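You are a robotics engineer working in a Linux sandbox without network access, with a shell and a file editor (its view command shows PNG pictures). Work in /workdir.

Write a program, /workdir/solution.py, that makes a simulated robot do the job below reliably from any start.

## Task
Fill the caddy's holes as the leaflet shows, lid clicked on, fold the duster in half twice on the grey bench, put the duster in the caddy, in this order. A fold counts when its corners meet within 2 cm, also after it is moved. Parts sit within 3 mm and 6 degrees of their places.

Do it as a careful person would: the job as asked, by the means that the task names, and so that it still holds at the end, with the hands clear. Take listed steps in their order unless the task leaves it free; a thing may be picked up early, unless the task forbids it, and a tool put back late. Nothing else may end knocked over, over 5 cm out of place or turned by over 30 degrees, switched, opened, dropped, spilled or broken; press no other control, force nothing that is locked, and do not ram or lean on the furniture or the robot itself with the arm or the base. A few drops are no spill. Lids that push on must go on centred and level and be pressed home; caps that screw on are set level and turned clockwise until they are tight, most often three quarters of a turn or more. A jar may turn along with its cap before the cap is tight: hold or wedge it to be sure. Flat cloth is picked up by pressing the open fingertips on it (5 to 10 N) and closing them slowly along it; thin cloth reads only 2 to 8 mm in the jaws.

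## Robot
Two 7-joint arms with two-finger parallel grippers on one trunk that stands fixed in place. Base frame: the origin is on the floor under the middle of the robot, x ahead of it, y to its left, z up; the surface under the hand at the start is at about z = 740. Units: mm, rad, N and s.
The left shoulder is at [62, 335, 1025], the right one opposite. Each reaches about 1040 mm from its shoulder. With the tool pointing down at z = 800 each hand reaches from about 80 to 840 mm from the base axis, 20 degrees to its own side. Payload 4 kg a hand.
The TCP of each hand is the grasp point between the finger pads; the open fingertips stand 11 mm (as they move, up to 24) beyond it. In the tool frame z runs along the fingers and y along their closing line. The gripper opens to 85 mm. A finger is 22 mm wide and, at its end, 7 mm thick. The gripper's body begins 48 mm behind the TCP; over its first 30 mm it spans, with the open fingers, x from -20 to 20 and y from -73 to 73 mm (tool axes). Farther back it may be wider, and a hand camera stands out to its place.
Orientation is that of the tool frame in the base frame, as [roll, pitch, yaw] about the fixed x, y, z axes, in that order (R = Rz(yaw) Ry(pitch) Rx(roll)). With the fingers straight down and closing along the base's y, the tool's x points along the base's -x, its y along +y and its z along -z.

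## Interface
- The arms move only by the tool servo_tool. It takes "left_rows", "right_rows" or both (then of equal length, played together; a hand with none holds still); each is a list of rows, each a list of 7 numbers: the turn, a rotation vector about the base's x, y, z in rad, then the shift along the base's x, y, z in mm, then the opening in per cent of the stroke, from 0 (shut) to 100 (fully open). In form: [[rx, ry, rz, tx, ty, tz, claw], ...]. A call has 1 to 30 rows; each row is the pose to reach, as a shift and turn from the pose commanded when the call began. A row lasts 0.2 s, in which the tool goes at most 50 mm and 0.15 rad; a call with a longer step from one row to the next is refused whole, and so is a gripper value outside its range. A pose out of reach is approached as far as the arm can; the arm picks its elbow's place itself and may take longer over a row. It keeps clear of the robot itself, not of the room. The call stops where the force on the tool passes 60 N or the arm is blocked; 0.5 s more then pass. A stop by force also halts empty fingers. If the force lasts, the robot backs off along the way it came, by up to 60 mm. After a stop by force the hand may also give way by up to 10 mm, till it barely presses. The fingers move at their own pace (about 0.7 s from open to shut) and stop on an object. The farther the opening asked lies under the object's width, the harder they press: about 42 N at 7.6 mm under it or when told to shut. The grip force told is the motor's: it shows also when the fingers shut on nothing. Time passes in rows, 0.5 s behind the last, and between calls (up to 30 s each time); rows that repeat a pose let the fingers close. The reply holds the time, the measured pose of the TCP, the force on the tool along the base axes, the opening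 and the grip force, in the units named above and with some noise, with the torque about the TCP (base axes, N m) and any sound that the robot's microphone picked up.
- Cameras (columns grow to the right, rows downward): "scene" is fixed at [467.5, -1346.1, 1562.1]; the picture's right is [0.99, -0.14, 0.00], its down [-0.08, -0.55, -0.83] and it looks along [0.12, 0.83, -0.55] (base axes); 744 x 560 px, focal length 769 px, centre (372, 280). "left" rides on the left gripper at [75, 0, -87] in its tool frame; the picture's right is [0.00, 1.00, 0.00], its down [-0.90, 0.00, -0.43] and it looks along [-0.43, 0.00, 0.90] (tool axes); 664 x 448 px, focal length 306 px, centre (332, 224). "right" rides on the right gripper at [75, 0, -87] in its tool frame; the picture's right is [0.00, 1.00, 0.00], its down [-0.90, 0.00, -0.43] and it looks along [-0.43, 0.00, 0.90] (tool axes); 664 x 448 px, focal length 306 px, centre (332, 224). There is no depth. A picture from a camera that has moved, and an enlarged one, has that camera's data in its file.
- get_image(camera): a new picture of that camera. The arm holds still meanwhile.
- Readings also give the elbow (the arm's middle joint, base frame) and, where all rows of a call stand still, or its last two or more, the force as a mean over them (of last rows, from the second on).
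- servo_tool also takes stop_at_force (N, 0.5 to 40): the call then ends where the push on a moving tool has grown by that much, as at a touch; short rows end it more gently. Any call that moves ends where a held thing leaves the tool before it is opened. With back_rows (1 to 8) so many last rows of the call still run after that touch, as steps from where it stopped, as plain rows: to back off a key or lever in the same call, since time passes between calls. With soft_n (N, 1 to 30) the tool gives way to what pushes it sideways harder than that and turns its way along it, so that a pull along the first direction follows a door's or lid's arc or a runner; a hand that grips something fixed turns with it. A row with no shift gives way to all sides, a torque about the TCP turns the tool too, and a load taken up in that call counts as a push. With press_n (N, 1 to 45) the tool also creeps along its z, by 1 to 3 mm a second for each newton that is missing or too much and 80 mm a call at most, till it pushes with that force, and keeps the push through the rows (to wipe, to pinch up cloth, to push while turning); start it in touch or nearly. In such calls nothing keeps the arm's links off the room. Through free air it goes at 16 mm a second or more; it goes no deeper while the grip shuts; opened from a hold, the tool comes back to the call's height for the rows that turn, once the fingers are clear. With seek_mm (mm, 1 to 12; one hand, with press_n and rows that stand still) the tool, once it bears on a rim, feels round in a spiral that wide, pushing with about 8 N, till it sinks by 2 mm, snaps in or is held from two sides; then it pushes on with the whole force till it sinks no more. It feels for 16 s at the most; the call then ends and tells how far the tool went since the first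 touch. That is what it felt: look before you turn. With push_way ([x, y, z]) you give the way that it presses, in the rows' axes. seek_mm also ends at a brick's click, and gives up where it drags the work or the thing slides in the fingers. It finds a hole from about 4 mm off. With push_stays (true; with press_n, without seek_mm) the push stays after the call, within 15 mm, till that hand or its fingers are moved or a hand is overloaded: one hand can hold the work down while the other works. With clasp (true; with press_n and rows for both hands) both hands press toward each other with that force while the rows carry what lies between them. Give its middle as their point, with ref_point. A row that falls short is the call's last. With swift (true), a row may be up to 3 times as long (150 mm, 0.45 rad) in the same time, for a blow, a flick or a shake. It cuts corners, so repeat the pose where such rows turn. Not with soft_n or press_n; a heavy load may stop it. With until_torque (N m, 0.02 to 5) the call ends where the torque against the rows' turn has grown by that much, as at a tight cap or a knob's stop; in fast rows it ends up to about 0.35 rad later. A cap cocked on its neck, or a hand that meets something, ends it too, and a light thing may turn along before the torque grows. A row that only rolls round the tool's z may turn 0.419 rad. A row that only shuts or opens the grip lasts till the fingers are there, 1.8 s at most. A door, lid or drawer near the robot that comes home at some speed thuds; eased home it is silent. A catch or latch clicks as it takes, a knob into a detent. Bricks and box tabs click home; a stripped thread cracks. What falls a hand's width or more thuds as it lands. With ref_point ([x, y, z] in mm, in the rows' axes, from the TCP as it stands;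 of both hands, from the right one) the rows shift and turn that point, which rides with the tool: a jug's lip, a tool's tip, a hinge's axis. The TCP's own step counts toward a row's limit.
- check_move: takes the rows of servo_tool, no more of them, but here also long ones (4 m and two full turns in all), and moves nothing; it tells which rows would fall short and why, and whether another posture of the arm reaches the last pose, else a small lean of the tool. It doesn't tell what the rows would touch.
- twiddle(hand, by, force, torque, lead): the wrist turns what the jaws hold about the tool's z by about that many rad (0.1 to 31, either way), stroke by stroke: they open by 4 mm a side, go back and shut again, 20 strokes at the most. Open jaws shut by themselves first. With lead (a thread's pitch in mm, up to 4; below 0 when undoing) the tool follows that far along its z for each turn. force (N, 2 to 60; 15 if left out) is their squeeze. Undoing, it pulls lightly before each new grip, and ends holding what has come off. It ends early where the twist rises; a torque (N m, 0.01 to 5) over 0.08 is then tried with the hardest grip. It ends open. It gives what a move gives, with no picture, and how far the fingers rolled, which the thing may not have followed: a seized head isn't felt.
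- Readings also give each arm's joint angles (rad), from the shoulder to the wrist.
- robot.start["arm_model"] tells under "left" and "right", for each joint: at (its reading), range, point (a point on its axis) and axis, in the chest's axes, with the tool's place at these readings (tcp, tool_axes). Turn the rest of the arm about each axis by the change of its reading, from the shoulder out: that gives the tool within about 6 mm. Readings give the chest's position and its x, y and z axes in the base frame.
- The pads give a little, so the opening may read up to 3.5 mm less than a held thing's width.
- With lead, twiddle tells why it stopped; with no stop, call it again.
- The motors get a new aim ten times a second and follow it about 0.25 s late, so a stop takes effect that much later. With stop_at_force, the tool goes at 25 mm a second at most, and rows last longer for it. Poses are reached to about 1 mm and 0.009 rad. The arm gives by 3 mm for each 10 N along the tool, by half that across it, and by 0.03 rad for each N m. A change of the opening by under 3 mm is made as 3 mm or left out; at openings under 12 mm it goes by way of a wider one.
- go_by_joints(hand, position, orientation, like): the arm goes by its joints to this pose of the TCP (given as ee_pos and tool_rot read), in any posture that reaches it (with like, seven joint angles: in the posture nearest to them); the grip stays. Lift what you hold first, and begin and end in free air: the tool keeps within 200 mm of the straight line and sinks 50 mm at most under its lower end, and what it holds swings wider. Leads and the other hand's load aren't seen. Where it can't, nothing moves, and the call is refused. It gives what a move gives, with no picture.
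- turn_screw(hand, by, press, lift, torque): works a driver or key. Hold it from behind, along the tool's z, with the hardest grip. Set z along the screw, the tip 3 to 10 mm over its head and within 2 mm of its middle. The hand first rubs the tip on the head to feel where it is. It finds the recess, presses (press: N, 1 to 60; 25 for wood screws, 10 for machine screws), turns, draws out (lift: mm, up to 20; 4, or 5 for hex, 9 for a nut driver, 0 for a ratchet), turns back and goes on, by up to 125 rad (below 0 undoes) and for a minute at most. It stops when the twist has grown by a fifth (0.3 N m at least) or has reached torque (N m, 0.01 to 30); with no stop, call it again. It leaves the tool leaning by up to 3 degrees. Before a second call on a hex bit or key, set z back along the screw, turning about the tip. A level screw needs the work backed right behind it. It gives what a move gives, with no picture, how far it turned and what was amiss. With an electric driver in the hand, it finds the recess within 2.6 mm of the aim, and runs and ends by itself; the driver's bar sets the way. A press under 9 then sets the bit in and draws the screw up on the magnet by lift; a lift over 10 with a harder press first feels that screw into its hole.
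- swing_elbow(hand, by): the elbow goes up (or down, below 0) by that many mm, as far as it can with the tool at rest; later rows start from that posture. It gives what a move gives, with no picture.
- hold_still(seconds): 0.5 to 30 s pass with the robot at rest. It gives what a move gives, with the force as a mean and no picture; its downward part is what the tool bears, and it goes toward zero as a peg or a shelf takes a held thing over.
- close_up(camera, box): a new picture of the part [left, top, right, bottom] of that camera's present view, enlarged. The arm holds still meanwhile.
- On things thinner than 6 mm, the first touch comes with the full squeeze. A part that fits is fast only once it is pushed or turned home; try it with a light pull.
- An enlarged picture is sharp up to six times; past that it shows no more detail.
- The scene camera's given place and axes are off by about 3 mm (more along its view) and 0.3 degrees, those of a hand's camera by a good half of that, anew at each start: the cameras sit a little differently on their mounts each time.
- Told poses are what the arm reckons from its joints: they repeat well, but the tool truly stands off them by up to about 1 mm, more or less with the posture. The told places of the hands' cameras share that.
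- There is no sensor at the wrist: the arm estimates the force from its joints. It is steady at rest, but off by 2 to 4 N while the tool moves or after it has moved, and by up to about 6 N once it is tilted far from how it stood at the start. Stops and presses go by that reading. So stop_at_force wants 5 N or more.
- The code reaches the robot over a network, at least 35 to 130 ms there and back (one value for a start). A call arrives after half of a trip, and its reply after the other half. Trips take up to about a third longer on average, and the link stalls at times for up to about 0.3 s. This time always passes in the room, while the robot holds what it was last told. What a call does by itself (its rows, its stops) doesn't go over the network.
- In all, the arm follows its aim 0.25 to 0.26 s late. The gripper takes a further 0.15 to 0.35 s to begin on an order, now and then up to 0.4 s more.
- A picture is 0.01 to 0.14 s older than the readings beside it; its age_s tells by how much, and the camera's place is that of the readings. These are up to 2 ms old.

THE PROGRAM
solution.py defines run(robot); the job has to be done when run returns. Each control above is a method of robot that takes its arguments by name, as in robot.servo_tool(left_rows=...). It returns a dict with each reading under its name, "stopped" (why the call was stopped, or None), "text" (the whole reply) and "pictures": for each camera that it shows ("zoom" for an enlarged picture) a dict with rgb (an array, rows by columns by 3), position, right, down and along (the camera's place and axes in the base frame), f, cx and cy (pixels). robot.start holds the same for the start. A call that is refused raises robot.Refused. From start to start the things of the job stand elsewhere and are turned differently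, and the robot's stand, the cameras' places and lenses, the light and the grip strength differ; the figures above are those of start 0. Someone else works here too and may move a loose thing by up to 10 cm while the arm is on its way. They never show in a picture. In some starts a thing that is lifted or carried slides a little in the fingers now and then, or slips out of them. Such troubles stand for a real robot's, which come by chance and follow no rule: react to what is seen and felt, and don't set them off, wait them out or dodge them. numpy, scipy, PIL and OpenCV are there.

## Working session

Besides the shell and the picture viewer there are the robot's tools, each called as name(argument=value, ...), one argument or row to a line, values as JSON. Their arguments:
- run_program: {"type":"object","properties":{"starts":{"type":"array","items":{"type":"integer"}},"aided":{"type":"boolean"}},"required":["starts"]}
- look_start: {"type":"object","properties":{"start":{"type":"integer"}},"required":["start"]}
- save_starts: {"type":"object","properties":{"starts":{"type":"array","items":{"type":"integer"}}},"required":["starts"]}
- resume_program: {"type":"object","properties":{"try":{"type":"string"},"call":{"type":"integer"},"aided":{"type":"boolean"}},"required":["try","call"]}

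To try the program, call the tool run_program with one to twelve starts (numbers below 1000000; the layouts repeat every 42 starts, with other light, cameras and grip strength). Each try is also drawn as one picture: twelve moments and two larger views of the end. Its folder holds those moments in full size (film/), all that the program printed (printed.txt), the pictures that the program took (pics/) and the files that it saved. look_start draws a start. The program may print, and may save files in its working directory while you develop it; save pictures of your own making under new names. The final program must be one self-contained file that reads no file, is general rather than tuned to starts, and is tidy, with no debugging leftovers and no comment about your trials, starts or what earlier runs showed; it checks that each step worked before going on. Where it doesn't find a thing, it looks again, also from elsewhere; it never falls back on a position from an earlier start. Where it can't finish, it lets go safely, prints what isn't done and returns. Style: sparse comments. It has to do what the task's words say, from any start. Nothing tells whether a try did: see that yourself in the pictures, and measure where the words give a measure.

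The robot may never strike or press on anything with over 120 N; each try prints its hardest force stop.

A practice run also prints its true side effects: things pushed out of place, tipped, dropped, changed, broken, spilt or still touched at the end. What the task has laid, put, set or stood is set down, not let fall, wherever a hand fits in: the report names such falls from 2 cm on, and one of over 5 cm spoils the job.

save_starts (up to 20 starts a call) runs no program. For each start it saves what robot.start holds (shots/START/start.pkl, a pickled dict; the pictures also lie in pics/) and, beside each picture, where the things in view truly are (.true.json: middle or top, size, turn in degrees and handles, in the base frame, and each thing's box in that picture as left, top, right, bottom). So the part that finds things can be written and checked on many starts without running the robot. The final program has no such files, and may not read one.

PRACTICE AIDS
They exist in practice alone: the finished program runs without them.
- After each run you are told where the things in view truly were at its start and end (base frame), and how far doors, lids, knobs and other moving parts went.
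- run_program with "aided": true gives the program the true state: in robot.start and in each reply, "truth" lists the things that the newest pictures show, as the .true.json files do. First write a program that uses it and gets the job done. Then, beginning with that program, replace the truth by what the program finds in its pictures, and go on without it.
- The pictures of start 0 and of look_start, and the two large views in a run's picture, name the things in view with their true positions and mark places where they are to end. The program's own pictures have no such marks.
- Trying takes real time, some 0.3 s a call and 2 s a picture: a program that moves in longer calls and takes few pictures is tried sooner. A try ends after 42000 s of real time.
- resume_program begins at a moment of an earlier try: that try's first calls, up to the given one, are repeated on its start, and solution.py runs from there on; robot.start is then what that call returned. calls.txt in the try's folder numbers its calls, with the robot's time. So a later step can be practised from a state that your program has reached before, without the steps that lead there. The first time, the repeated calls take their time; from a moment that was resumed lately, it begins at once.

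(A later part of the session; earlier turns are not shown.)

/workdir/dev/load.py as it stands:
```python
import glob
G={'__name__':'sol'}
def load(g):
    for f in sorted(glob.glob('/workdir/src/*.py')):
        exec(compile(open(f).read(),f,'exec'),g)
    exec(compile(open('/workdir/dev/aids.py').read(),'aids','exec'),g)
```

```bash
cd /workdir && cat src/g_duster.py
```

```text
HALF = CLOTH / 2
DRAG = 65.0
BITE = 19.0
Pass = collections.namedtuple("Pass", "cost corners spots start goal")


def ahead(frame, by):
    return frame + at(by * way(frame[2]), 0)


def corners_of(edge, length):
    """The corners at the right and at the left end of an edge."""
    return [at(out_of(edge, (0, side * length / 2)), edge[2] + side * math.pi / 4) for side in (-1, 1)]


def handings(start, goal):
    """The ways for two hands to take an edge to a goal without crossing, as (cost, hands from its right end, goal)."""
    for hands, easy in ((HANDS[::-1], 0), (HANDS, math.pi)):
        first, last = wrap(start[2] - easy), wrap(goal[2] - easy)
        if max(abs(first), abs(last)) < 1.9:
            yield 0.1 * first ** 2 + 0.2 * last ** 2, hands, at(goal, start[2] + last - first)


class Duster:
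    """Spreads the duster, folds it and puts it away. An edge or a corner is a frame whose yaw points off the cloth."""

    def __init__(self, place):
        self.place, self.rig, self.hands = place, place.rig, Hands(place)
        self.middle = place.heap.mean(0)
        self.tried, self.released, self.balked = [], [], []
        self.hold, self.length = {}, CLOTH
        yaws = np.arange(-0.6, 0.61, 0.15)
        self.square = self.frames(HALF, HALF, [(hand, (u, 125 * SIDE[hand])) for hand in HANDS for u in (-125, 125)], yaws)[0][1]
        self.packet = self.frames(HALF / 2, HALF / 2, [("left", (50, 65)), ("right", (70, 0))], yaws)[0][1]
        self.strip = self.strip_frame()

    def frames(self, depth, width, wrists, yaws):
        """Places for a rectangle as (cost, frame), first those with the most room where the wrists get to their points."""
        frames = lattice(np.arange(280, 860, 15), np.arange(-420, 620, 24), yaws)

        def spots(point):
            c, s = np.cos(frames[:, 2]), np.sin(frames[:, 2])
            return frames[:, :2] + np.c_[c * point[0] - s * point[1], s * point[0] + c * point[1]]
        cost = 0.5 * frames[:, 2] ** 2
        for more, wanted, scale in ((0, 40, 16), (50, 20, 40)):
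            u, v = (depth + more, width) if depth == width else (depth, width + more)
            points = lattice(np.linspace(-u, u, 5), np.linspace(-v, v, 5))
            cost += (np.maximum(wanted - np.min([self.place.room_on_bench(spots(p)) for p in points], 0), 0) / scale) ** 2
        for hand, point in wrists:
            far = np.linalg.norm(spots(point) - SHOULDER[hand][:2], axis=1)
            cost += (np.maximum(far - 640, 0) / 60) ** 2 + (np.maximum(380 - far, 0) / 60) ** 2 + far / 3000
        return [(cost[i], frames[i]) for i in np.argsort(cost)[:400]]

    def end_passes(self, end):
        """Ways to take the once folded duster by the corners of an end."""
        for cost, hands, goal in handings(end, ahead(self.packet, HALF / 2)):
            corners = dict(zip(hands, corners_of(end, HALF)))
            yield Pass(cost, corners, {hand: ahead(corner, -BITE) for hand, corner in corners.items()}, end, goal)

    def strip_frame(self):
        """The place for the once folded duster from which both hands can best take its far end."""
        frames = self.frames(HALF, HALF / 2, [(hand, (HALF, 65 * SIDE[hand])) for hand in HANDS * 3], np.arange(-1.6, 1.61, 0.2))
        passes = [one._replace(cost=one.cost + cost / 2) for cost, frame in frames for one in self.end_passes(ahead(frame, HALF + 12))]
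        return ahead(self.choose(passes, 1).start, -HALF - 12)

    def lookout(self, hand, point):
        options = []
        for back, height in itertools.product(np.arange(-120, 500, 40), (440, 380)):
            camera = at(point + [-30, 170 * SIDE[hand]], BENCH_Z + height)
            camera[:2] -= back * unit((camera - SHOULDER[hand])[:2])
            sight = unit(at(point, BENCH_Z) - camera)
            axes = turn(np.cross(-UP, sight)) @ tool_axes(bearing(camera - SHOULDER[hand]) / 2, 0.2)
            pos = camera - axes @ CAMERA_AT
            options.append((abs(back) / 100 - height / 100 + 30 * max(strain(hand, pos, axes) - 0.7, 0), pos, axes))
        return cheapest(options)[1:]

    def look(self, z=CLOTH_Z):
        for _ in range(3):
            aim = self.middle
            self.hands.go({hand: self.lookout(hand, aim) for hand in HANDS}, STROKE)
            outline = Outline([self.place.picture(hand) for hand in HANDS], aim, z)
            self.middle = outline.middle
            if outline.whole and norm(outline.middle - aim) < 70 or norm(outline.middle - aim) < 20:
                break
        note("", *[self.rig.peer(h, at(self.middle, z), np.linalg.norm(outline.points - self.middle, axis=1).max()) and "" for h in HANDS])
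        cnote(self, "LOOK area %.2f" % (outline.area / CLOTH ** 2))
        return outline

    def doubt(self, tip):
        return tip.doubt + 0.7 * sum(norm(tip.point - spot) < 25 for spot in self.tried)

    def grip_spot(self, tip, edge):
        """A sure corner is taken from the bench beside it, any other tip by its top layer."""
        if self.doubt(tip) < SURE:
            return ahead(at(tip.point, tip.outward), -BITE)
        side = math.copysign(math.pi / 4, wrap(tip.outward - edge))
        return at(tip.point - 38 * way(tip.outward - side) - 22 * way(tip.outward + side), tip.outward + side)

    def flat_goal(self, hands):
        return ahead(self.square + [0, 0, math.pi * (hands[0] == "left")], HALF - 30)

    def edge_passes(self, outline):
        """Ways to take the duster by what may be neighbouring corners: to fold it if they surely are, else to lay it out."""
        for first, second in itertools.permutations(outline.tips(), 2):
            chord = norm(second.point - first.point)
            start = at((first.point + second.point) / 2, bearing(second.point - first.point) - math.pi / 2)
            beyond = into(start, outline.points)[0]
            if chord < 160 or beyond.max() > 30 - beyond.min():
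                continue
            skew = abs(wrap(first.outward - start[2] + math.pi / 4)) + abs(wrap(second.outward - start[2] - math.pi / 4))
            again = all(any(norm(tip.point - spot) < 80 for spot in self.released) for tip in (first, second))
            cost = self.doubt(first) + self.doubt(second) + 0.4 * skew + max(0, 280 - chord) / 22 + beyond.max() / 50
            cost += 2.5 * (chord > CLOTH + 15) + 3 * again
            if max(map(self.doubt, (first, second))) < SURE and chord < CLOTH + 15:
                goals = [ahead(self.strip + [0, 0, side * math.pi / 2], HALF / 2) for side in (1, -1)]
            else:
                goals = [self.flat_goal(hands) for hands in (HANDS, HANDS[::-1])]
            for more, hands, goal in (handing for goal in goals for handing in handings(start, goal)):
                tips = dict(zip(hands, (first, second)))
                corners = {hand: at(tip.point, tip.outward) for hand, tip in tips.items() if self.doubt(tip) < SURE}
                yield Pass(cost + more, corners, {hand: self.grip_spot(tip, start[2]) for hand, tip in tips.items()}, start, goal)

    def choose(self, passes, weight=0.25):
        """The cheapest of these passes that the hands can make, with its plan in place of its spots."""
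        best = Pass(math.inf, *[None] * 4)
        for one in sorted(passes, key=lambda one: one.cost):
            if one.cost < best.cost:
                effort, plan = self.hands.plan(one.spots, {hand: moved(spot, one.start, one.goal) for hand, spot in one.spots.items()})
                balks = sum(norm(one.spots[hand][:2] - spot[:2]) < 45 for hand, spot in self.balked if hand in one.spots)
                best = cheapest([best, one._replace(cost=one.cost + weight * effort + balks, spots=plan)])
        if best.cost == math.inf:
            raise Failed("no hand gets at the duster")
        return best

    def take(self, chosen, bite=BITE):
        """Pinches the duster up; a hand that takes a corner looks at it closely first."""
        hands, plan = self.hands, dict(chosen.spots)
        note("PASS", "".join(h[0] for h in plan), chosen.cost, len(chosen.corners), [tipinfo(self.rig, s[0]) for s in plan.values()], "|", chosen.start, chosen.goal)
        self.balked += [(hand, spot) for hand, (spot, _) in plan.items()]
        hands.go({**PARK, **hands.over(plan, 70)}, hands.opening)
        middle = np.mean([spot[:2] for spot, _ in plan.values()], 0)
        shifts = {hand: 6 * unit(middle - spot[:2]) for hand, (spot, _) in plan.items()}
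        for hand, corner in chosen.corners.items():
            view = self.rig.peer(hand, at(ahead(corner, -10), CLOTH_Z), 70)
            tip = Outline([view], corner[:2], least=300).corner(corner, 30)
            note("sighted", tip.point - corner[:2], wrap(tip.outward - corner[2]), tip.angle)
            plan[hand] = at(tip.point - bite * way(corner[2]), plan[hand][0][2]), plan[hand][1]
            shifts[hand] -= 3 * way(corner[2])
        hands.pinch(plan, shifts)
        cnote(self, "lifted")
        self.balked = []
        note("", *[self.rig.peer(h, hands.tip(h) - 20 * UP, 70) and "" for h in chosen.corners])
        self.hold = {hand: moved(at(hands.tip(hand), spot[2]), chosen.start, np.zeros(3)) for hand, (spot, _) in plan.items()}
        self.length = CLOTH - np.mean([15 if hand in chosen.corners else 50 for hand in plan])

    def stops(self, frame, *steps):
        """The stops for the held edge at these distances ahead of a frame and heights."""
        return [(height, {hand: moved(spot, np.zeros(3), ahead(frame, by)) for hand, spot in self.hold.items()}) for by, height in steps]

    def hoist(self, start, goal, first=1.0):
        top = self.length + 35
        self.hands.sweep([self.stops(start + t * (goal - start), (0, share * top))[0] for t, share in ((0, first), (0.25, 1), (0.5, 1), (0.75, 1), (1, 1))])

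    def set_span(self, span):
        line = self.hold["left"][:2] - self.hold["right"][:2]
        for hand in HANDS:
            self.hold[hand][:2] += SIDE[hand] * (span - norm(line)) / 2 * unit(line)

    def hang(self, start, goal, widest):
        """Lifts the pinched duster clear over a goal, takes up the slack between the hands and returns their span."""
        hands = self.hands
        self.hoist(at((start[:2] + self.middle) / 2, start[2]), goal, 0.6)
        span = norm(hands.tip("left") - hands.tip("right"))
        for _ in range(5):
            if span < widest - 5 and hands.tension() < 2.6:
                self.set_span(min(widest, span + 70))
                hands.sweep(self.stops(goal, (0, self.length + 35)), 20, stop_at_force=6)
                span = norm(hands.tip("left") - hands.tip("right"))
        note("span", span, hands.tension())
        self.set_span(span - 2 * max(0, hands.tension() - 2.5))
        cnote(self, "hang")
        return span

    def lay_flat(self, goal):
        """Trails the hanging duster onto the bench and lets it go."""
        hands, length, rest = self.hands, self.length, 0.86 * self.length
        hands.sweep(self.stops(goal, (-length - DRAG, length + 8), (-rest - 0.3 * DRAG, rest), (-22, 20), (0, 4)), 100)
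        self.middle = self.square[:2]
        self.released = [hands.tip(hand)[:2] for hand in HANDS]
        hands.stroke({hand: (CLOTH - 15 - length) * way(goal[2]) for hand in HANDS}, 66, 9, **{**PRESS, "press_n": 5})
        hands.lift(HANDS)

    def lower_corners(self, goal, width):
        """The corners of the half that lies on the bench while the hands hold up the other one."""
        held = [self.hands.tip(hand) + at(by * way(goal[2]), up) for hand in HANDS for by, up in ((22, 5), (10, -35), (-70, 0), (-70, -100))]
        outline = Outline([self.place.picture(hand).without([np.array(held)]) for hand in HANDS], goal[:2], least=1500)
        return {hand: outline.corner(corner, 75) for hand, corner in zip(self.hold, corners_of(goal, width))}

    def double(self, goal, width, leaders):
        """Trails the lower half of the hanging duster onto the bench and lays the held corners on its own."""
        hands, length = self.hands, self.length
        for attempt in range(3):
            if attempt:
                hands.sweep(self.stops(goal, (-150, length + 25), (-100, length - 25), (DRAG, length - 70), (DRAG, length + 25)))
            hands.sweep(self.stops(goal, (DRAG, length + 15), (DRAG - 60, length - 25), (-160, length - 150), (-160, 125), (-120, 110)), 100)
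            with contextlib.suppress(Failed):
                lower = self.lower_corners(goal, width)
                first, second = (tip.point for tip in lower.values())
                cnote(self, "half")
                note("lower", norm(second - first), *[(t.point, t.angle) for t in lower.values()])
                if abs(norm(second - first) - width + 6) < 20 and all(abs(lower[hand].angle - math.pi / 2) < 0.3 for hand in leaders):
                    break
        else:
            hands.sweep(self.stops(goal, (-100, length + 35)))
            return None
        edge = at(goal, goal[2] + wrap(bearing(second - first) - math.pi / 2 - goal[2]))
        corners = dict(zip(self.hold, corners_of(edge, width)))
        edge[:2] += np.mean([lower[hand].point - (BITE + 3) * way(corners[hand][2]) - out_of(edge, self.hold[hand][:2]) for hand in leaders], 0)
        hands.sweep(self.stops(edge, (-60, 80), (-15, 35), (0, 7)), 70)
        cnote(self, "laid")
        self.rig.jaws(dict.fromkeys(HANDS, 44), 4)
        hands.lift(HANDS, 45)
        cnote(self, "freed")
        corners = {hand: at(lower[hand].point, corner[2]) for hand, corner in corners.items()}
        hands.pat([{hand: ahead(corner, -by) for hand, corner in corners.items()} for by in (62, 42, 22)])
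        cnote(self, "patted")
        hem = at((first + second) / 2, edge[2])
        steps = np.linspace(12 - width / 2, 12 - width / 2 + max(width - 184, 0), round(width / 70) if width > 200 else 1)
        hands.pat([dict(zip(self.hold, out_of(hem, [(8 - HALF, v), (8 - HALF, -w)]))) for v, w in zip(steps, steps[::-1])])
        self.middle = ahead(edge, -HALF / 2)[:2]
        return edge

    def fold(self):
        """Takes the duster up by its likeliest corners. If they prove true, folds it and returns its open edge, else lays it out."""
        self.hands.opening = 62
        chosen = self.choose(self.edge_passes(self.look()))
        flat = self.flat_goal(list(chosen.spots))
        flat[2] = chosen.goal[2] + wrap(flat[2] - chosen.goal[2])
        self.tried = self.tried[-3:] + [ahead(spot, 0)[:2] for spot, _ in chosen.spots.values()]
        self.take(chosen)
        self.released = []
        if norm(flat - chosen.goal) < 1:
            self.hang(chosen.start, ahead(flat, -self.length - DRAG), 350)
        else:
            if abs(self.hang(chosen.start, ahead(chosen.goal, DRAG), 330) - 275) < 35:
                edge = self.double(chosen.goal, CLOTH, HANDS)
                if edge is not None:
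                    return edge
            self.hoist(chosen.goal, ahead(flat, -self.length - DRAG))
        self.lay_flat(flat)
        return None

    def fold_again(self, edge):
        """Folds the duster across its open edge and returns the corner where its four corners lie."""
        strip, size = self.look(CLOTH_Z + 1).box(edge[2])
        ends = [ahead(strip + [0, 0, side * math.pi / 2], size[1] / 2) for side in (1, -1)]
        chosen = self.choose([one for end in ends for one in self.end_passes(end)], 1)
        leader = max(HANDS, key=lambda hand: chosen.corners[hand][:2] @ way(edge[2]))
        self.take(chosen)
        self.hang(chosen.start, ahead(chosen.goal, DRAG), 130)
        zoom_scene(self.rig, at(ahead(chosen.goal, DRAG), 920), 190)
        edge = self.double(chosen.goal, HALF, [leader])
        if edge is None:
            raise Failed("the duster's lower end does not come to lie flat")
        corner = dict(zip(self.hold, corners_of(edge, HALF)))[leader]
        outline = self.look(CLOTH_Z + 2)
        outline.box(edge[2])
        return at(outline.corner(corner, 50).point, corner[2])

    def stow(self, corner):
        """Takes the folded duster by its four corners and trails it into the tray."""
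        hands, place, passes = self.hands, self.place, []
        hands.opening = RNG.choice([70, 84])
        bite = hands.opening / 2 - 17
        tray, spot = out_of(place.caddy, TRAY_MIDDLE[:2]), ahead(corner, -bite)
        for hand, quarter, skew in itertools.product(HANDS, range(4), (-0.5, 0.5)):
            yaw = corner[2] + wrap(place.caddy[2] + (quarter + 0.5) * math.pi / 2 - corner[2])
            goal = ahead(at(tray, yaw), 75)
            effort = carrying(hand, ahead(goal, -170) - [0, 0, skew], 250)[0]
            passes.append(Pass(effort + 0.1 * abs(yaw - corner[2]), {hand: corner}, {hand: spot}, spot + [0, 0, skew], goal))
        chosen = self.choose(passes, 1)
        self.take(chosen, bite)
        self.length = 275
        self.hoist(at(self.middle, chosen.start[2]), ahead(chosen.goal, -165), 0.65)
        cnote(self, "hang")
        zoom_scene(self.rig, at(tray, 900), 190)
        hands.sweep(self.stops(chosen.goal, (-165, 205), (-120, 165), (-20, 45), (0, 14)), 90)
        cnote(self, "laid")
        self.rig.jaws(dict.fromkeys(self.hold, 40), 4)
        hands.lift(self.hold)
        self.middle = tray
```

```bash
cd /workdir && cat src/e_outline.py dev/aids.py tmp/stub_full.py tmp/head.py dev/folds.py
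```

```text
CLOTH = 312.0
CLOTH_Z = BENCH_Z + 1.5
SURE = 2.0
Tip = collections.namedtuple("Tip", "point outward angle doubt index")


class Outline:
    """The duster's outline on the bench: anticlockwise points 2 mm apart round what all views show as yellow."""

    def __init__(self, views, middle, z=CLOTH_Z, least=3000):
        steps = np.arange(-380, 380.0)
        places = at(middle, z) + np.dstack([*np.meshgrid(steps, steps), np.zeros((len(steps),) * 2)])
        pixels = [view.project(places).astype(np.float32) for view in views]
        seen = np.array([cv2.remap(view.open, p, None, cv2.INTER_LINEAR) > 0.99 for view, p in zip(views, pixels)])
        self.masks = [view.yellow().astype(np.float32) for view in views]
        yellow = np.array([cv2.remap(mask, p, None, cv2.INTER_LINEAR) for mask, p in zip(self.masks, pixels)])
        cover = cv2.GaussianBlur(np.where(seen, yellow, 1).min(0) * seen.any(0), (0, 0), 1.5) > 0.5
        contours = cv2.findContours(cover.astype(np.uint8), cv2.RETR_EXTERNAL, cv2.CHAIN_APPROX_NONE)[0]
        if not contours or max(map(cv2.contourArea, contours)) < least:
            raise Failed("the duster is not in sight")
        columns, rows = max(contours, key=cv2.contourArea)[::-1, 0].T
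        self.views = views
        self.whole = ndimage.minimum_filter(seen.any(0), 9, mode="constant")[rows, columns].all()
        rough = ndimage.gaussian_filter1d(places[rows, columns, :2], 1.5, axis=0, mode="wrap")
        run = np.r_[0, np.cumsum(np.linalg.norm(np.diff(rough, axis=0), axis=1))]
        self.points = np.stack([np.interp(np.arange(0, run[-1], 2), run, axis) for axis in rough.T], 1)
        moments = cv2.moments(self.points.astype(np.float32))
        self.area = moments["m00"]
        self.middle = np.array([moments["m10"], moments["m01"]]) / self.area

    def arm(self, index, first, last):
        """A point, the direction and the roughness of the stretch from first to last millimetre after a point."""
        some = self.points.take(index + np.arange(first // 2, last // 2, np.sign(last - first)), 0, mode="wrap")
        _, spread, directions = np.linalg.svd(some - some.mean(0), full_matrices=False)
        return some.mean(0), directions[0] * np.sign(directions[0] @ (some[-1] - some[0])), spread[1] / math.sqrt(len(some))

    def tip(self, index):
        """A point of the outline, with the doubt that it is a flat corner: about 1 for a sure one, 3 for an even chance."""
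        point, angles = self.points[index], []
        for reach in (100, 44):
            (_, back, rough), (_, ahead, rougher) = self.arm(index, -4, -reach), self.arm(index, 4, reach)
            angles.append(((bearing(back) - bearing(ahead)) % (2 * math.pi), max(rough, rougher)))
        (wide, roughness), (angle, _) = angles
        outward = bearing(-back - ahead)
        near = self.points.take(index + np.arange(-30, 31), 0, mode="wrap")
        fringe = near[:, None] - across(np.gradient(near, axis=0).T).T[:, None] * np.arange(0.5, 8, 0.5)[:, None]
        fringe = np.dstack([fringe, np.full(fringe.shape[:2], CLOTH_Z)])
        spill = sum(sample(mask, view.project(fringe)).sum(1).mean() for mask, view in zip(self.masks, self.views))
        fan = [at(point - r * way(outward + a * angle), CLOTH_Z) for r in range(14, 60, 4) for a in np.linspace(-0.35, 0.35, 7)]
        shading = np.mean([sample(cv2.GaussianBlur(view.tones[..., 2], (0, 0), 1.2), view.project(fan)).std() for view in self.views])
        doubt = 0.8 * abs(wide - math.pi / 2) + 0.3 * abs(angle - math.pi / 2) + 0.2 * roughness + 0.25 * spill + 9 * min(shading, 0.2)
        return Tip(point, outward, angle, doubt, index)

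    def tips(self):
        before, after = (np.roll(self.points, k, 0) - self.points for k in (9, -9))
        angles = (np.arctan2(*before.T[::-1]) - np.arctan2(*after.T[::-1])) % (2 * math.pi)
        return [self.tip(i) for i in np.flatnonzero((angles < 2.5) & (angles == ndimage.minimum_filter1d(angles, 21, mode="wrap")))]

    def corner(self, near, within):
        """The tip that stands out most round a corner of about this place and direction."""
        close = np.linalg.norm(self.points - near[:2], axis=1) < within + 25
        tip = self.tip(np.argmax(np.where(close, self.points @ way(near[2]), -math.inf)))
        if norm(tip.point - near[:2]) > within:
            raise Failed("the duster's corner is not where it should be")
        return tip

    def box(self, yaw):
        """The frame, turned nearly by yaw, and the size of the tightest rectangle."""
        yaw += wrap(math.radians(cv2.minAreaRect(self.points.astype(np.float32))[2]) - yaw, math.pi / 2)
        local = np.array(into(np.array([0, 0, yaw]), self.points))
        note("box", np.ptp(local, axis=1), self.area / np.ptp(local, axis=1).prod())
        return at(out_of(np.array([0, 0, yaw]), (local.min(1) + local.max(1)) / 2), yaw), np.ptp(local, axis=1)
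import time as _time, pickle as _pickle
np.set_printoptions(precision=1,suppress=True,linewidth=200)
def truth(rig,name):
    for t in rig.state.get('truth') or []:
        if t['name']==name: return t
def corners(rig):
    t=truth(rig,'duster')
    return None if t is None else np.array(t['own_corners'])
def zoom_scene(rig,p,r=250):
    v=View(rig.robot.start['pictures']['scene']) if 'scene' in rig.robot.start['pictures'] else getattr(rig,'_sv',None) or rig.look('scene')
    rig._sv=v
    c=v.project(p); s=r*v.f/norm(p-v.origin)
    return rig.look('scene',[max(0,c[0]-s*1.33),max(0,c[1]-s),min(744,c[0]+s*1.33),min(560,c[1]+s)])
def show(rig,tag):
    t=truth(rig,'duster')
    print(tag,'t=%.0f'%rig.state['clock'],'real %.0f'%(_time.time()-_T0),'w',rig.width('left'),rig.width('right'),None if t is None else (np.array(t['own_corners']).astype(int).tolist(),t['lies_open'],{k:v for k,v in t.items() if k not in('name','centre','corners','own_corners','lies_open','box')}),rig.state['stopped'] or '')
_T0=_time.time()
_RIG=[None]
def note(*a):
    r=_RIG[0]
    s=' '.join(('%.2f'%x if isinstance(x,float) else np.array2string(x,precision=2 if abs(x).max()<20 else 1) if isinstance(x,np.ndarray) and x.size else str(x)) for x in a).replace('\n','')
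    if r is None: print(s); return
    with open('notes.txt','a') as f: f.write('[%d t%.0f] %s\n'%(getattr(r,'_n',0),r.state.get('clock',0),s))
_STD=('clock','left_','right_','chest','left joints','right joints','taken')
_call0=Rig.call
def _call(self,name,**a):
    _RIG[0]=self; self._n=getattr(self,'_n',0)+1; t0=_time.time()
    try: r=_call0(self,name,**a)
    except Exception as e:
        note('REFUSED',name,str(e)[:300]); raise
    extra=' | '.join(l for l in r['text'].split('\n') if not l.startswith(_STD) and 'times; it has' not in l and not (l.startswith('hardest press') and l==getattr(self,'_hp',None)))
    for l in r['text'].split('\n'):
        if l.startswith('hardest press'): self._hp=l
    hs=[h for h in HANDS if h+'_rows' in a or a.get('hand')==h]
    with open('trace.txt','a') as f:
        f.write('%d t%.1f (%.0fs) %s %s '%(self._n,self.state['clock'],_time.time()-_T0,name,{k:(len(v) if k.endswith('_rows') and isinstance(v,list) else v) for k,v in a.items()}))
        for h in hs:
            hd,ln=split_axes(self.axes(h)); f.write('%s %s hd%.0f lean%s w%.1f F%s J%s '%(h[0],self.pos(h),math.degrees(hd),np.round(np.degrees(ln)),self.width(h),self.force(h),np.array(self.state[h+'_joint angles'])))
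        t=truth(self,'duster')
        if t and hs: f.write(' C%s'%np.array(t['own_corners']).astype(int).tolist())
        f.write(' '+extra+'\n')
    if extra and 'changed by as much as was asked' not in extra and not (extra.startswith('stops so far') and '|' not in extra): note('  >>',extra[:260])
    if 'camera' in a:
        c=a['camera']
        with open('views.pkl','ab') as f: _pickle.dump((self._n,c,(self.pos(c),self.axes(c),self.width(c),self.mount[c]) if c in HANDS else None,self.cast.get(c),{k:v for k,v in self.state.items() if k not in('pictures','text','arm_model')}),f)
    return r
Rig.call=_call
def checkpoint(place,tag,extra=None):
    r=place.rig
    _pickle.dump(dict(n=r._n,extra=extra,sig=np.r_[r.pos('left'),r.pos('right'),r.state['clock']],lens={h:__import__('types').SimpleNamespace(size=v.size,f=v.f,centre=v.centre) for h,v in r.lens.items()},claw=r.claw,mount=r.mount,cast=r.cast,place={k:v for k,v in place.__dict__.items() if k!='rig'}),open('cp_%s.pkl'%tag,'wb'))
    note('CHECKPOINT',tag)
TN={'can':'blue polish can','lid':'can lid','stick':'white lime stick','bar':'red rouge bar','brush':'dabbing brush'}
def true_hold(rig,hand,name,origin,axes):
    t=truth(rig,TN[name])
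    if not t: return ''
    d=np.array(t['centre'])-origin-SIZES[name][1]/2*axes[:,2]
    return 'TRUE(tool) %s tilt %s pitch %.1f'%(rig.axes(hand).T@d,t['tilt'],rig.axes(hand)[2,0])
def restore(robot):
    import glob
    for f in sorted(glob.glob('/workdir/runs/*/cp_*.pkl'))[::-1]:
        d=_pickle.load(open(f,'rb'))
        if 'sig' in d and abs(np.array(d['sig'])-np.r_[robot.start['left_ee_pos'],robot.start['right_ee_pos'],robot.start['clock']]).max()<2.5:
            r=Rig(robot); r.claw,r.mount,r.cast,r.lens,r._n=d['claw'],d['mount'],d['cast'],d['lens'],d['n']
            p=Workplace(r); p.__dict__.update(d['place']); p.extra=d.get('extra'); _RIG[0]=r; note('restored',f); return p
def cnote(c,tag):
    t=truth(c.rig,'duster'); k=np.array(t['own_corners'])
    note(tag,k.astype(int).tolist(),'sides',[int(norm(k[i]-k[i-1])) for i in range(4)],'open',t['lies_open'],'top',t['top_z'],'w',c.rig.width('left'),c.rig.width('right'))
def startno():
    import os,re
    return int(re.search(r'start(\d+)',os.getcwd()).group(1))

def tipinfo(rig,t):
    k=corners(rig); d=np.linalg.norm(k[:,:2]-t[:2],axis=1); j=int(d.argmin())
    return (j,int(d[j]))
def expno():
    n=int(open('/workdir/tmp/exp').read()); open('/workdir/tmp/exp','w').write(str(n+1)); return n
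import os; os.environ['OPENBLAS_NUM_THREADS']='1'
import sys; sys.path.insert(0,'/workdir/dev')
import load; load.load(globals())
def run(robot):
    place=restore(robot) if robot.start['clock']>1 else None
    if place is None:
        place=Workplace(Rig(robot))
        place.find_parts(place.survey())
        f=Filler(place)
        import io
        with contextlib.redirect_stdout(io.StringIO()):
            for n in PARTS:
                try: f.fit(n)
                except Failed as e: note('FAILED',e)
        for h in HANDS: place.park(h)
        checkpoint(place,'filled')
    d=Duster(place)
    for attempt in range(7):
        try:
            edge=d.fold()
            if edge is None: continue
            checkpoint(place,'once%d'%attempt,(d.middle,edge))
            attempt=99; c=d.fold_again(edge); checkpoint(place,'twice',(d.middle,c))
            d.stow(c); place.overlook(d.middle,300); cnote(d,'END'); break
        except Failed as e: note('TROUBLE',e); d.hands.let_go(d.square[:2])
        if attempt==99: break
import os; os.environ['OPENBLAS_NUM_THREADS']='1'
import sys; sys.path.insert(0,'/workdir/dev')
import load; load.load(globals())
def run(robot):
    place=restore(robot); d=Duster(place); d.middle,line=place.extra; h,rig=d.hands,d.rig
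    rig._sv=View(__import__('pickle').load(open('/workdir/shots/%d/start.pkl'%(startno()%42),'rb'))['pictures']['scene'])
    def P(tag): print(tag,rig.width('left'),rig.width('right'),str(corners(rig).astype(int).tolist()).replace(' ',''))
    def Z(p,r=110): zoom_scene(rig,p,r); P('z')
    def pose(xy,z,head,pitch,w=3): return tip_pose(at(xy,740+z),tool_axes(head,pitch),w)
    e=expno(); away=(np.array([170.,-760,950]),tool_axes(-0.8))
import re,glob,sys,json,numpy as np
for f in sorted(glob.glob(f'/workdir/runs/{sys.argv[1]}*/notes.txt')):
    t=open(f).read(); k=max(t.find('CHECKPOINT filled'),t.find('restored'))
    if k<0: continue
    out=[]
    for l in t[k:].split('\n'):
        m=re.match(r'\[(\d+) t\d+\] (\w+) ?(.*)',l)
        if not m: continue
        n,tag,r=m.groups(); q=re.search(r'(\[\[.*?\]\]) sides',r)
        if q:
            c=np.array(json.loads(q[1])); d=sorted(int(np.linalg.norm(c[i]-c[j])) for i in range(4) for j in range(i))
            d=[x for x in d if x<100]
            if len(d)==6: d=['K%d'%d[-1]]
            if tag=='LOOK': out.append('=>%s%s'%(r[6:9],d or ''))
            elif tag in('half','END') or len(sys.argv)>2: out.append('%s%s'%(tag,d or ''))
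        elif tag=='PASS': w=r.split(' |')[0].split(' ',3); out.append('\n %s %.1f c%s %s'%(n,float(w[1]),w[2],re.sub(r'\((\d), (\d+)\)',r'\1:\2',w[3])))
        elif tag=='pinched': w=json.loads(re.findall(r'\[.*?\]',r)[1]); out.append('' if 1<min(w) and max(w)<4.5 else 'w%s'%w)
        elif tag=='span': out.append('s%d'%float(r.split()[0]))
        elif tag=='lower': out.append('%d %s'%(float(r.split()[0]),[int(float(a)*57.3) for a in re.findall(r'\), ([\d.]+)\)',r)]))
        elif tag in('box','TROUBLE','X'): out.append(tag+' '+re.sub(r'\.\d(?!\d)','',r.replace('the ',''))[:60])
    print(f.split('/')[3],re.sub(' +',' ',' '.join(out)).replace(', ',',').replace("'",''))
```

```bash
cd /workdir && cat src/a_motion.py; cat tmp/g_midline.py | sed -n 95,260p
```

```text
import collections
import contextlib
import copy
import itertools
import math

import cv2
import numpy as np
from scipy import ndimage, optimize
from scipy.spatial.transform import Rotation

HANDS = ("left", "right")
OTHER = {"left": "right", "right": "left"}
SIDE = {"left": 1.0, "right": -1.0}
SHOULDER = {"left": np.array([60.0, 330.0, 1025.0]), "right": np.array([60.0, -330.0, 1025.0])}
UPPER_ARM, FOREARM, WRIST_TO_TCP = 421.0, 314.5, 309.5
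WRIST_REACH = 712.0
STROKE = 85.0
CAMERA_AT = np.array([75.0, 0.0, -87.3])
CAMERA_AXES = np.array([[0.0, 1.0, 0.0], [-0.9022, 0.0, -0.4313], [-0.4313, 0.0, 0.9022]]).T
BENCH_Z = 740.0
UP = np.array([0.0, 0.0, 1.0])


class Failed(Exception):
    """A step that did not work."""


def unit(v):
    v = np.asarray(v, float)
    return v / max(norm(v), 1e-9)


def norm(v):
    return math.hypot(*v)


def wrap(a, period=2 * math.pi):
    return (a + period / 2) % period - period / 2


def at(xy, z):
    return np.array([xy[0], xy[1], z], float)


def way(angle):
    return np.array([math.cos(angle), math.sin(angle)])


def bearing(v):
    return math.atan2(v[1], v[0])


def across(v):
    return np.array([-v[1], v[0]])


def turn(vector):
    return Rotation.from_rotvec(vector).as_matrix()


def tool_axes(heading, pitch=0.0):
    """Fingers down with the camera towards heading; pitch swings the fingertips that way."""
    c, s, cp, sp = math.cos(heading), math.sin(heading), math.cos(pitch), math.sin(pitch)
    return np.array([[c * cp, s, c * sp], [s * cp, -c, s * sp], [sp, 0.0, -cp]])


def leaning(heading, lean):
    """Like tool_axes, with the fingertips swung along the level vector lean by its length."""
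    return turn([lean[1], -lean[0], 0.0]) @ tool_axes(heading)


def split_axes(axes):
    """The heading and the lean of a tool orientation."""
    z = axes[:, 2]
    lean = unit(z[:2]) * math.atan2(norm(z[:2]), -z[2])
    return math.atan2(axes[1, 0] + axes[0, 1], axes[0, 0] - axes[1, 1]), lean


def wrist_of(hand, pos, axes):
    return np.asarray(pos) - WRIST_TO_TCP * axes[:, 2] - SHOULDER[hand]


def wrist_roll(hand, pos, axes):
    """How far the camera is turned from pointing away from the shoulder."""
    return wrap(split_axes(axes)[0] - bearing(wrist_of(hand, pos, axes)))


def hinge(index, angle):
    """The turn of one joint: even joints roll about the link, odd ones bend it."""
    c, s = math.cos(angle), math.sin(angle)
    return np.array([[c, 0, s], [0, 1, 0], [-s, 0, c]] if index % 2 else [[c, -s, 0], [s, c, 0], [0, 0, 1]])


def senses(hand):
    return np.array([-SIDE[hand], 1, SIDE[hand], 1, SIDE[hand], 1, SIDE[hand]])


def chain(hand, joints):
    """The places and axes of an arm's joints, and the pose of its tool."""
    frame, point, points, axes = np.eye(3), SHOULDER[hand], [], []
    for index, (sense, length) in enumerate(zip(senses(hand), (0, 0, UPPER_ARM, 0, FOREARM, 0, WRIST_TO_TCP))):
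        points.append(point)
        axes.append(sense * frame[:, 2 - index % 2])
        frame = frame @ hinge(index, sense * joints[index])
        point = point + length * frame[:, 2]
    return np.array(points), np.array(axes), point, frame * [-1, -1, 1]


def rehearse(hand, joints, poses):
    """The postures that an arm takes on its way through these closely spaced poses."""
    postures = []
    for pos, axes in poses:
        for _ in range(2):
            points, hinges, tcp, tool = chain(hand, joints)
            jacobian = np.r_[np.cross(hinges, tcp - points).T / 1000, hinges.T]
            error = np.r_[(pos - tcp) / 1000, np.cross(tool.T, axes.T).sum(0) / 2]
            joints = joints + jacobian.T @ np.linalg.solve(jacobian @ jacobian.T + 1e-4 * np.eye(6), error)
        postures.append(joints)
    return postures


def plain_posture(hand, pos, axes):
    """The joint angles for a pose with the elbow straight up."""
    wrist = wrist_of(hand, pos, axes)
    span, rise = norm(wrist), math.atan2(wrist[2], norm(wrist[:2]))
    lift, dip = (math.acos(max(-1, min(1, (a * a + span * span - b * b) / (2 * a * span))))
                 for a, b in ((UPPER_ARM, FOREARM), (FOREARM, UPPER_ARM)))
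    rest = (hinge(0, bearing(wrist)) @ hinge(1, math.pi / 2 - rise + dip)).T @ axes * [-1, -1, 1]
    return senses(hand) * [bearing(wrist), math.pi / 2 - rise - lift, 0, lift + dip, bearing(rest[:, 2]),
                           math.acos(max(-1, min(1, rest[2, 2]))), math.atan2(rest[2, 1], -rest[2, 0])]


def joint_strain(joints):
    """Zero for an easy posture, one or more near the end of a joint's range or with a joint stretched straight."""
    swing, shoulder, twist, elbow, spin, bend, roll = joints
    return max(0.0, 1 + max((0.51 - elbow) / 0.53, (elbow - 2.42) / 0.17, (0.2 - bend) / 0.25, (bend - 1.96) / 0.2,
                            (abs(roll) - 2.6) / 0.7, (max(abs(spin), abs(twist), abs(swing) + 0.6) - 2.5) / 0.8))


def strain(hand, pos, axes):
    wrist, joints = wrist_of(hand, pos, axes), plain_posture(hand, pos, axes)
    return max(joint_strain(joints), 1 + (norm(wrist) - WRIST_REACH) / 70, 1 + (170 - norm(wrist[:2])) / 60,
               1 + (0.06 - joints[1]) / 0.15)


def fingertip(width):
    """How far the fingertips stand beyond the TCP at this opening."""
    return math.sqrt(57.15 ** 2 - (width / 2 - 4.9) ** 2) - 32.4


def eased(count):
    t = np.arange(1, count + 1) / count
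    return 0.5 * t + 0.25 * (1 - np.cos(math.pi * t))


class Rig:
    """The robot's arms and cameras, in absolute poses and millimetres of opening."""

    def __init__(self, robot):
        self.robot = robot
        self.state = dict(robot.start)
        self.claw = {hand: STROKE for hand in HANDS}
        self.mount = {hand: np.zeros(3) for hand in HANDS}
        self.cast = {}
        self.lens = {}
        self.sounds = ""

    def call(self, name, **arguments):
        reply = getattr(self.robot, name)(**arguments)
        self.state.update(reply)
        self.sounds += str(reply.get("heard", ""))
        return reply

    def pos(self, hand):
        return np.array(self.state[hand + "_ee_pos"], float)

    def axes(self, hand):
        return Rotation.from_euler("xyz", self.state[hand + "_tool_rot"]).as_matrix()

    def width(self, hand):
        return self.state[hand + "_width"]

    def force(self, hand):
        return np.array(self.state[hand + "_ft_force"], float)

    def joints(self, hand):
        return np.array(self.state[hand + "_joint angles"], float)

    def roll(self, hand):
        _, _, twist, _, spin, bend, roll = self.joints(hand)
        rough = -SIDE[hand] * (roll + spin * max(math.cos(bend), 0))
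        return rough + wrap(wrist_roll(hand, self.pos(hand), self.axes(hand)) - rough)

    def play(self, tracks, **options):
        """Runs lists of (position, axes, opening), one for each hand, at five a second."""
        count = len(next(iter(tracks.values())))
        origin = {hand: (self.pos(hand), self.axes(hand)) for hand in tracks}
        for first in range(0, count, 30):
            rows = {}
            for hand, track in tracks.items():
                pos, axes = origin[hand]
                part = track[first:first + 30]
                rows[hand + "_rows"] = [
                    [*map(float, Rotation.from_matrix(r @ axes.T).as_rotvec()), *map(float, p - pos),
                     float(np.clip(100 * w / STROKE, 0, 100))] for p, r, w in part]
                origin[hand] = part[-1][:2]
                self.claw[hand] = part[-1][2]
            reply = self.call("servo_tool", **rows, **options)
            if reply["stopped"]:
                break
        return reply

    def leg(self, hand, start, goal, roll):
        """The straight way between two poses that keeps the wrist in range, and its length in rows."""
        heading, lean = split_axes(start[1])
        goal_heading, goal_lean = split_axes(goal[1])
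        swing = wrap(bearing(wrist_of(hand, *goal)) - bearing(wrist_of(hand, *start)))
        rough = wrist_roll(hand, *goal) - roll + swing
        spin = wrap(goal_heading - heading)
        if abs(spin) > 0.15:
            spin = rough + wrap(spin - rough)

        def pose(t):
            return start[0] + t * (goal[0] - start[0]), leaning(heading + t * spin, lean + t * (goal_lean - lean))
        return pose, norm(goal[0] - start[0]), abs(spin) + norm(goal_lean - lean)

    def legs(self, hand, goals):
        start, roll = (self.pos(hand), self.axes(hand)), self.roll(hand)
        for pos, axes in goals:
            goal = start[0] if pos is None else np.asarray(pos, float), start[1] if axes is None else axes
            yield self.leg(hand, start, goal, roll)
            start, roll = goal, wrist_roll(hand, *goal) if axes is not None else roll

    def poses_along(self, hand, goals):
        return [pose(t) for pose, length, angle in self.legs(hand, goals)
                for t in np.linspace(0, 1, 2 + int(length / 20 + angle / 0.2))]

    def follow(self, routes, claws=None, speed=185.0, **options):
        """Takes the hands together through their lists of (position, axes); None keeps what a hand has."""
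        tracks = {hand: [] for hand in routes}
        claws = {**self.claw, **{hand: w for hand, w in (claws or {}).items() if w is not None}}
        for legs in zip(*(self.legs(hand, goals) for hand, goals in routes.items())):
            count = max(math.ceil(max(length / (0.2 * speed), angle / 0.112, 1)) for _, length, angle in legs)
            for hand, (pose, _, _) in zip(routes, legs):
                tracks[hand] += [(*pose(t), claws[hand]) for t in eased(count)]
        return self.play(tracks, **options)

    def move(self, hand, pos=None, axes=None, claw=None, **options):
        return self.follow({hand: [(pos, axes)]}, {hand: claw}, **options)

    def shift(self, hand, by, **options):
        return self.move(hand, self.pos(hand) + by, **options)

    def jaws(self, openings, rows=1, **options):
        """Takes the jaws of each hand to an opening, evenly over so many rows."""
        tracks = {hand: [(self.pos(hand), self.axes(hand), w)
                         for w in np.linspace(self.claw[hand], goal, rows + 1)[1:]]
                  for hand, goal in openings.items()}
        return self.play({hand: track + track[-1:] * 2 for hand, track in tracks.items()}, **options)

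    def look(self, camera, box=None):
        if box is None:
            picture = self.call("get_image", camera=camera)["pictures"][camera]
        else:
            picture = self.call("close_up", camera=camera, box=[int(b) for b in box])["pictures"]["zoom"]
        return self.view_of(camera, picture)

    def peer(self, hand, point, radius):
        """An enlarged picture from a hand of what lies round a point."""
        local = CAMERA_AXES.T @ (self.axes(hand).T @ (point - self.pos(hand)) - CAMERA_AT)
        lens = self.lens[hand]
        half = np.minimum(lens.size / lens.size[1] * max(radius * lens.f / local[2], 40), lens.size / 2)
        middle = np.clip(lens.f * local[:2] / local[2] + lens.centre, half, lens.size - half)
        return self.look(hand, [*(middle - half), *(middle + half)])

    def unwind(self, hand, pos, axes):
        """Goes to a pose by the joints, into the plain posture with the elbow up."""
        self.call("go_by_joints", hand=hand, position=[float(p) for p in pos], like=plain_posture(hand, pos, axes).tolist(),
                  orientation=[float(a) for a in Rotation.from_matrix(axes).as_euler("xyz")])

    def is_at(self, hand, pos, axes, within=6.0):
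        return norm(self.pos(hand) - pos) < within and Rotation.from_matrix(self.axes(hand) @ axes.T).magnitude() < 0.05

    def view_of(self, camera, picture):
        view = View(picture, self.cast.get(camera))
        if camera in HANDS:
            view.ride(self.pos(camera), self.axes(camera), self.width(camera), self.mount[camera])
            self.lens.setdefault(camera, view)
        return view

        def stop(frame, height, back=0.0):
            frame = frame - at(back * way(frame[2]), 0)
            return height, {hand: moved(spot, start, frame) for hand, spot in spots.items()}

        def set_span(span):
            line = spots["left"][:2] - spots["right"][:2]
            for hand in HANDS:
                spots[hand][:2] += SIDE[hand] * (span - norm(line)) / 2 * unit(line)
        first, top = goal - at((length + drag) * way(goal[2]), 0), length + 35
        above = at((start[:2] + self.middle) / 2, start[2])
        hands.sweep([stop(above + t * (first - above), h * top) for t, h in ((0, 0.6), (0.33, 1), (0.67, 1), (1, 1))])
        span = norm(hands.tip("left") - hands.tip("right"))
        widest = span + slack
        for _ in range(5):
            if span < widest - 5 and hands.tension() < 2.6:
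                set_span(min(widest, span + 70))
                hands.sweep([stop(first, top)], 20, stop_at_force=6)
                span = norm(hands.tip("left") - hands.tip("right"))
                note("span", span, hands.tension())
        set_span(span - 2 * max(0, hands.tension() - 2.5))
        cnote(self, "hang")
        low = 0.14 * length
        hands.sweep([stop(first, length + 8), stop(goal, length - low, length - low + 0.3 * drag), stop(goal, 20, 22), stop(goal, 4)], 100)
        cnote(self, "laid")

    def lay_out(self, outline):
        """Takes the duster up by the likeliest corners and lays it out again."""
        hands = self.hands
        hands.opening = RNG.choice([58, 68])
        held, plan, start, goal = self.choose(self.edge_passes(outline, outline.tips()))
        self.tried = self.tried[-3:] + [tip.point for tip in held]
        hands.pinch(plan)
        self.released = []
        self.trail(plan, start, goal, CLOTH, DRAG, 1.3 * CLOTH - norm(held[0].point - held[1].point))
        self.middle = goal[:2] - (HALF - 45) * way(goal[2])
        self.released = [hands.tip(hand)[:2] for hand in HANDS]
        onward = {hand: (hands.opening / 2 + 4) * way(goal[2]) for hand in plan}
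        hands.stroke(onward, min(STROKE, hands.opening + 6), 9, press_n=5, push_way=DOWN)
        hands.lift(plan)

    def spread(self):
        """Lays the duster out until more than half of it lies flat, and returns the frame of its middle line."""
        for attempt in range(8):
            try:
                outline = self.look()
                line = outline.flat_half()
                if line is not None:
                    return line
                self.lay_out(outline)
            except Failed as trouble:
                note("TROUBLE", trouble)
                self.hands.let_go(self.square[:2])
        raise Failed("the duster could not be spread")

    def fold(self, line, frame):
        """Takes the duster up along its middle line, lays it down doubled and returns its frame, turned to the fold."""
        hands, passes = self.hands, []
        hands.opening = 66
        for start, onward in itertools.product((line, line + [0, 0, math.pi]), (1, -1)):
            spots = {hand: at(out_of(start, (0, onward * (HALF - 24) * SIDE[hand])), start[2] + math.pi / 2) for hand in HANDS}
            swing = wrap(frame[2] - start[2])
            goal = at(out_of(frame, (HALF / 2 - 35, 0)), start[2] + swing)
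            if abs(swing) < 2:
                passes.append((0.3 * swing ** 2, (), spots, start, goal))
        _, plan, start, goal = self.choose(passes)
        hands.pinch(plan)
        self.trail(plan, start, goal, HALF, 45, 0)
        self.rig.jaws(dict.fromkeys(HANDS, 14), 1)
        self.rig.follow({hand: [(self.rig.pos(hand) + at(u * way(goal[2]), z), None) for u, z in ((10, 14), (50, 14), (55, 70))] for hand in HANDS},
                        dict.fromkeys(HANDS, 30), 60)
        self.middle = goal[:2] - (HALF / 2 - 35) * way(goal[2])
        return self.look(CLOTH_Z + 1).box(goal[2])

    def sight_corner(self, hand, near):
        view = self.rig.peer(hand, at(near[:2] - 15 * way(near[2]), CLOTH_Z), 75)
        return Outline([view], near[:2], least=400).corner(near)

    def plough(self, hand, corner, axes):
        """Gathers all the layers of a corner between fingers that stand on the bare bench beside it."""
        hands, rig = self.hands, self.rig
        hands.opening = 62
        depth = hands.opening / 2 - 14
        hands.go(hands.over({hand: (corner[:2] + 25 * way(corner[2]), axes)}, 60), hands.opening)
        seen = self.sight_corner(hand, corner)
        note("corner", seen, seen - corner)
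        hands.touch({hand: (seen[:2] - depth * way(seen[2]), turn((seen[2] - corner[2]) * UP) @ axes)}, 9)
        hands.shut({hand: -5 * way(seen[2])}, 9)
        hands.lift([hand], 35, 50)
        cnote(self, "ploughed")
        rig.peer(hand, hands.tip(hand) - 15 * UP, 60)
        hands.check_hold([hand])

    def fold_again(self, strip):
        hands, rig = self.hands, self.rig
        start = at(out_of(strip, (0, -HALF)), strip[2] - math.pi / 2)
        side = {"left": -1, "right": 1}
        corners = {hand: at(out_of(start, (0, s * HALF / 2)), start[2] + s * math.pi / 4) for hand, s in side.items()}
        hands.go({"right": PARK["right"]}, STROKE)
        self.plough("left", corners["left"], tool_axes(corners["left"][2], 0.06))
        spot = hands.spot("left")
        rig.follow({"left": [carrying("left", spot, 14, 0.6 * unit(way(strip[2]) + way(start[2])))[1]]})
        self.plough("right", corners["right"], tool_axes(corners["right"][2], 0.06))
        spots = {hand: at(corners[hand][:2] - 17 * way(corners[hand][2]), hands.spot(hand)[2]) for hand in HANDS}
        for hand, s in side.items():
            spots[hand][:2] -= s * 10 * way(start[2] + math.pi / 2)
        goal = start

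        def stop(frame, ahead, height):
            return height, {hand: moved(spot, start, frame + at(ahead * way(frame[2]), 0)) for hand, spot in spots.items()}
        hands.sweep([stop(start, -110, 170), stop(start, -60, CLOTH + 10), stop(goal, 60, CLOTH + 10)])
        cnote(self, "hang")
        note("tension", hands.tension())
        hands.sweep([stop(goal, *p) for p in ((0, CLOTH - 35), (-150, 200), (-175, 125), (-115, 120), (-65, 85))], 100)
        cnote(self, "half")
        outline = Outline([self.place.picture(hand) for hand in HANDS], goal[:2])
        lower = {hand: outline.corner(moved(corner, start, goal)) for hand, corner in corners.items()}
        note("lower", *lower.values())
        yaw = bearing(lower["right"] - lower["left"]) - math.pi / 2
        goal = at(lower["left"][:2] + (HALF / 2 - 6) * across(way(yaw)), goal[2] + wrap(yaw - goal[2]))
        hands.sweep([stop(goal, -20, 40), stop(goal, 0, 8)], 60)
        cnote(self, "laid")
        rig.jaws(dict.fromkeys(HANDS, 50), 4)
        hands.lift(HANDS)
        self.middle = out_of(goal, (-HALF / 2, 0))
        return self.look(CLOTH_Z + 3).box(goal[2])

    def stow(self, packet):
        hands, place = self.hands, self.place
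        hands.opening = RNG.choice([60, 80])
        passes, tray = [], out_of(place.caddy, TRAY_MIDDLE[:2])
        for hand, k, j in itertools.product(HANDS, (0, 1), range(4)):
            swing = wrap(place.caddy[2] + j * math.pi / 2 - packet[2])
            passes.append((0.2 * swing ** 2, (), {hand: packet + [0, 0, k * math.pi / 2]}, packet, at(tray, packet[2] + swing)))
        _, plan, start, goal = self.choose(passes)
        hands.pinch(plan)
        hand, (spot, _) = next(iter(plan.items()))
        hands.sweep([(130, {hand: moved(spot, start, start + t * (goal - start))}) for t in np.linspace(0, 1, 4)])
        cnote(self, "hang")
        zoom_scene(self.rig, at(goal, 830), 120)
        hands.sweep([(12, {hand: moved(spot, start, goal)})], 60)
        cnote(self, "laid")
        hands.stroke({hand: np.zeros(2)}, hands.opening, 9, press_n=4, push_way=DOWN)
        hands.lift(plan)
        self.middle = tray
```

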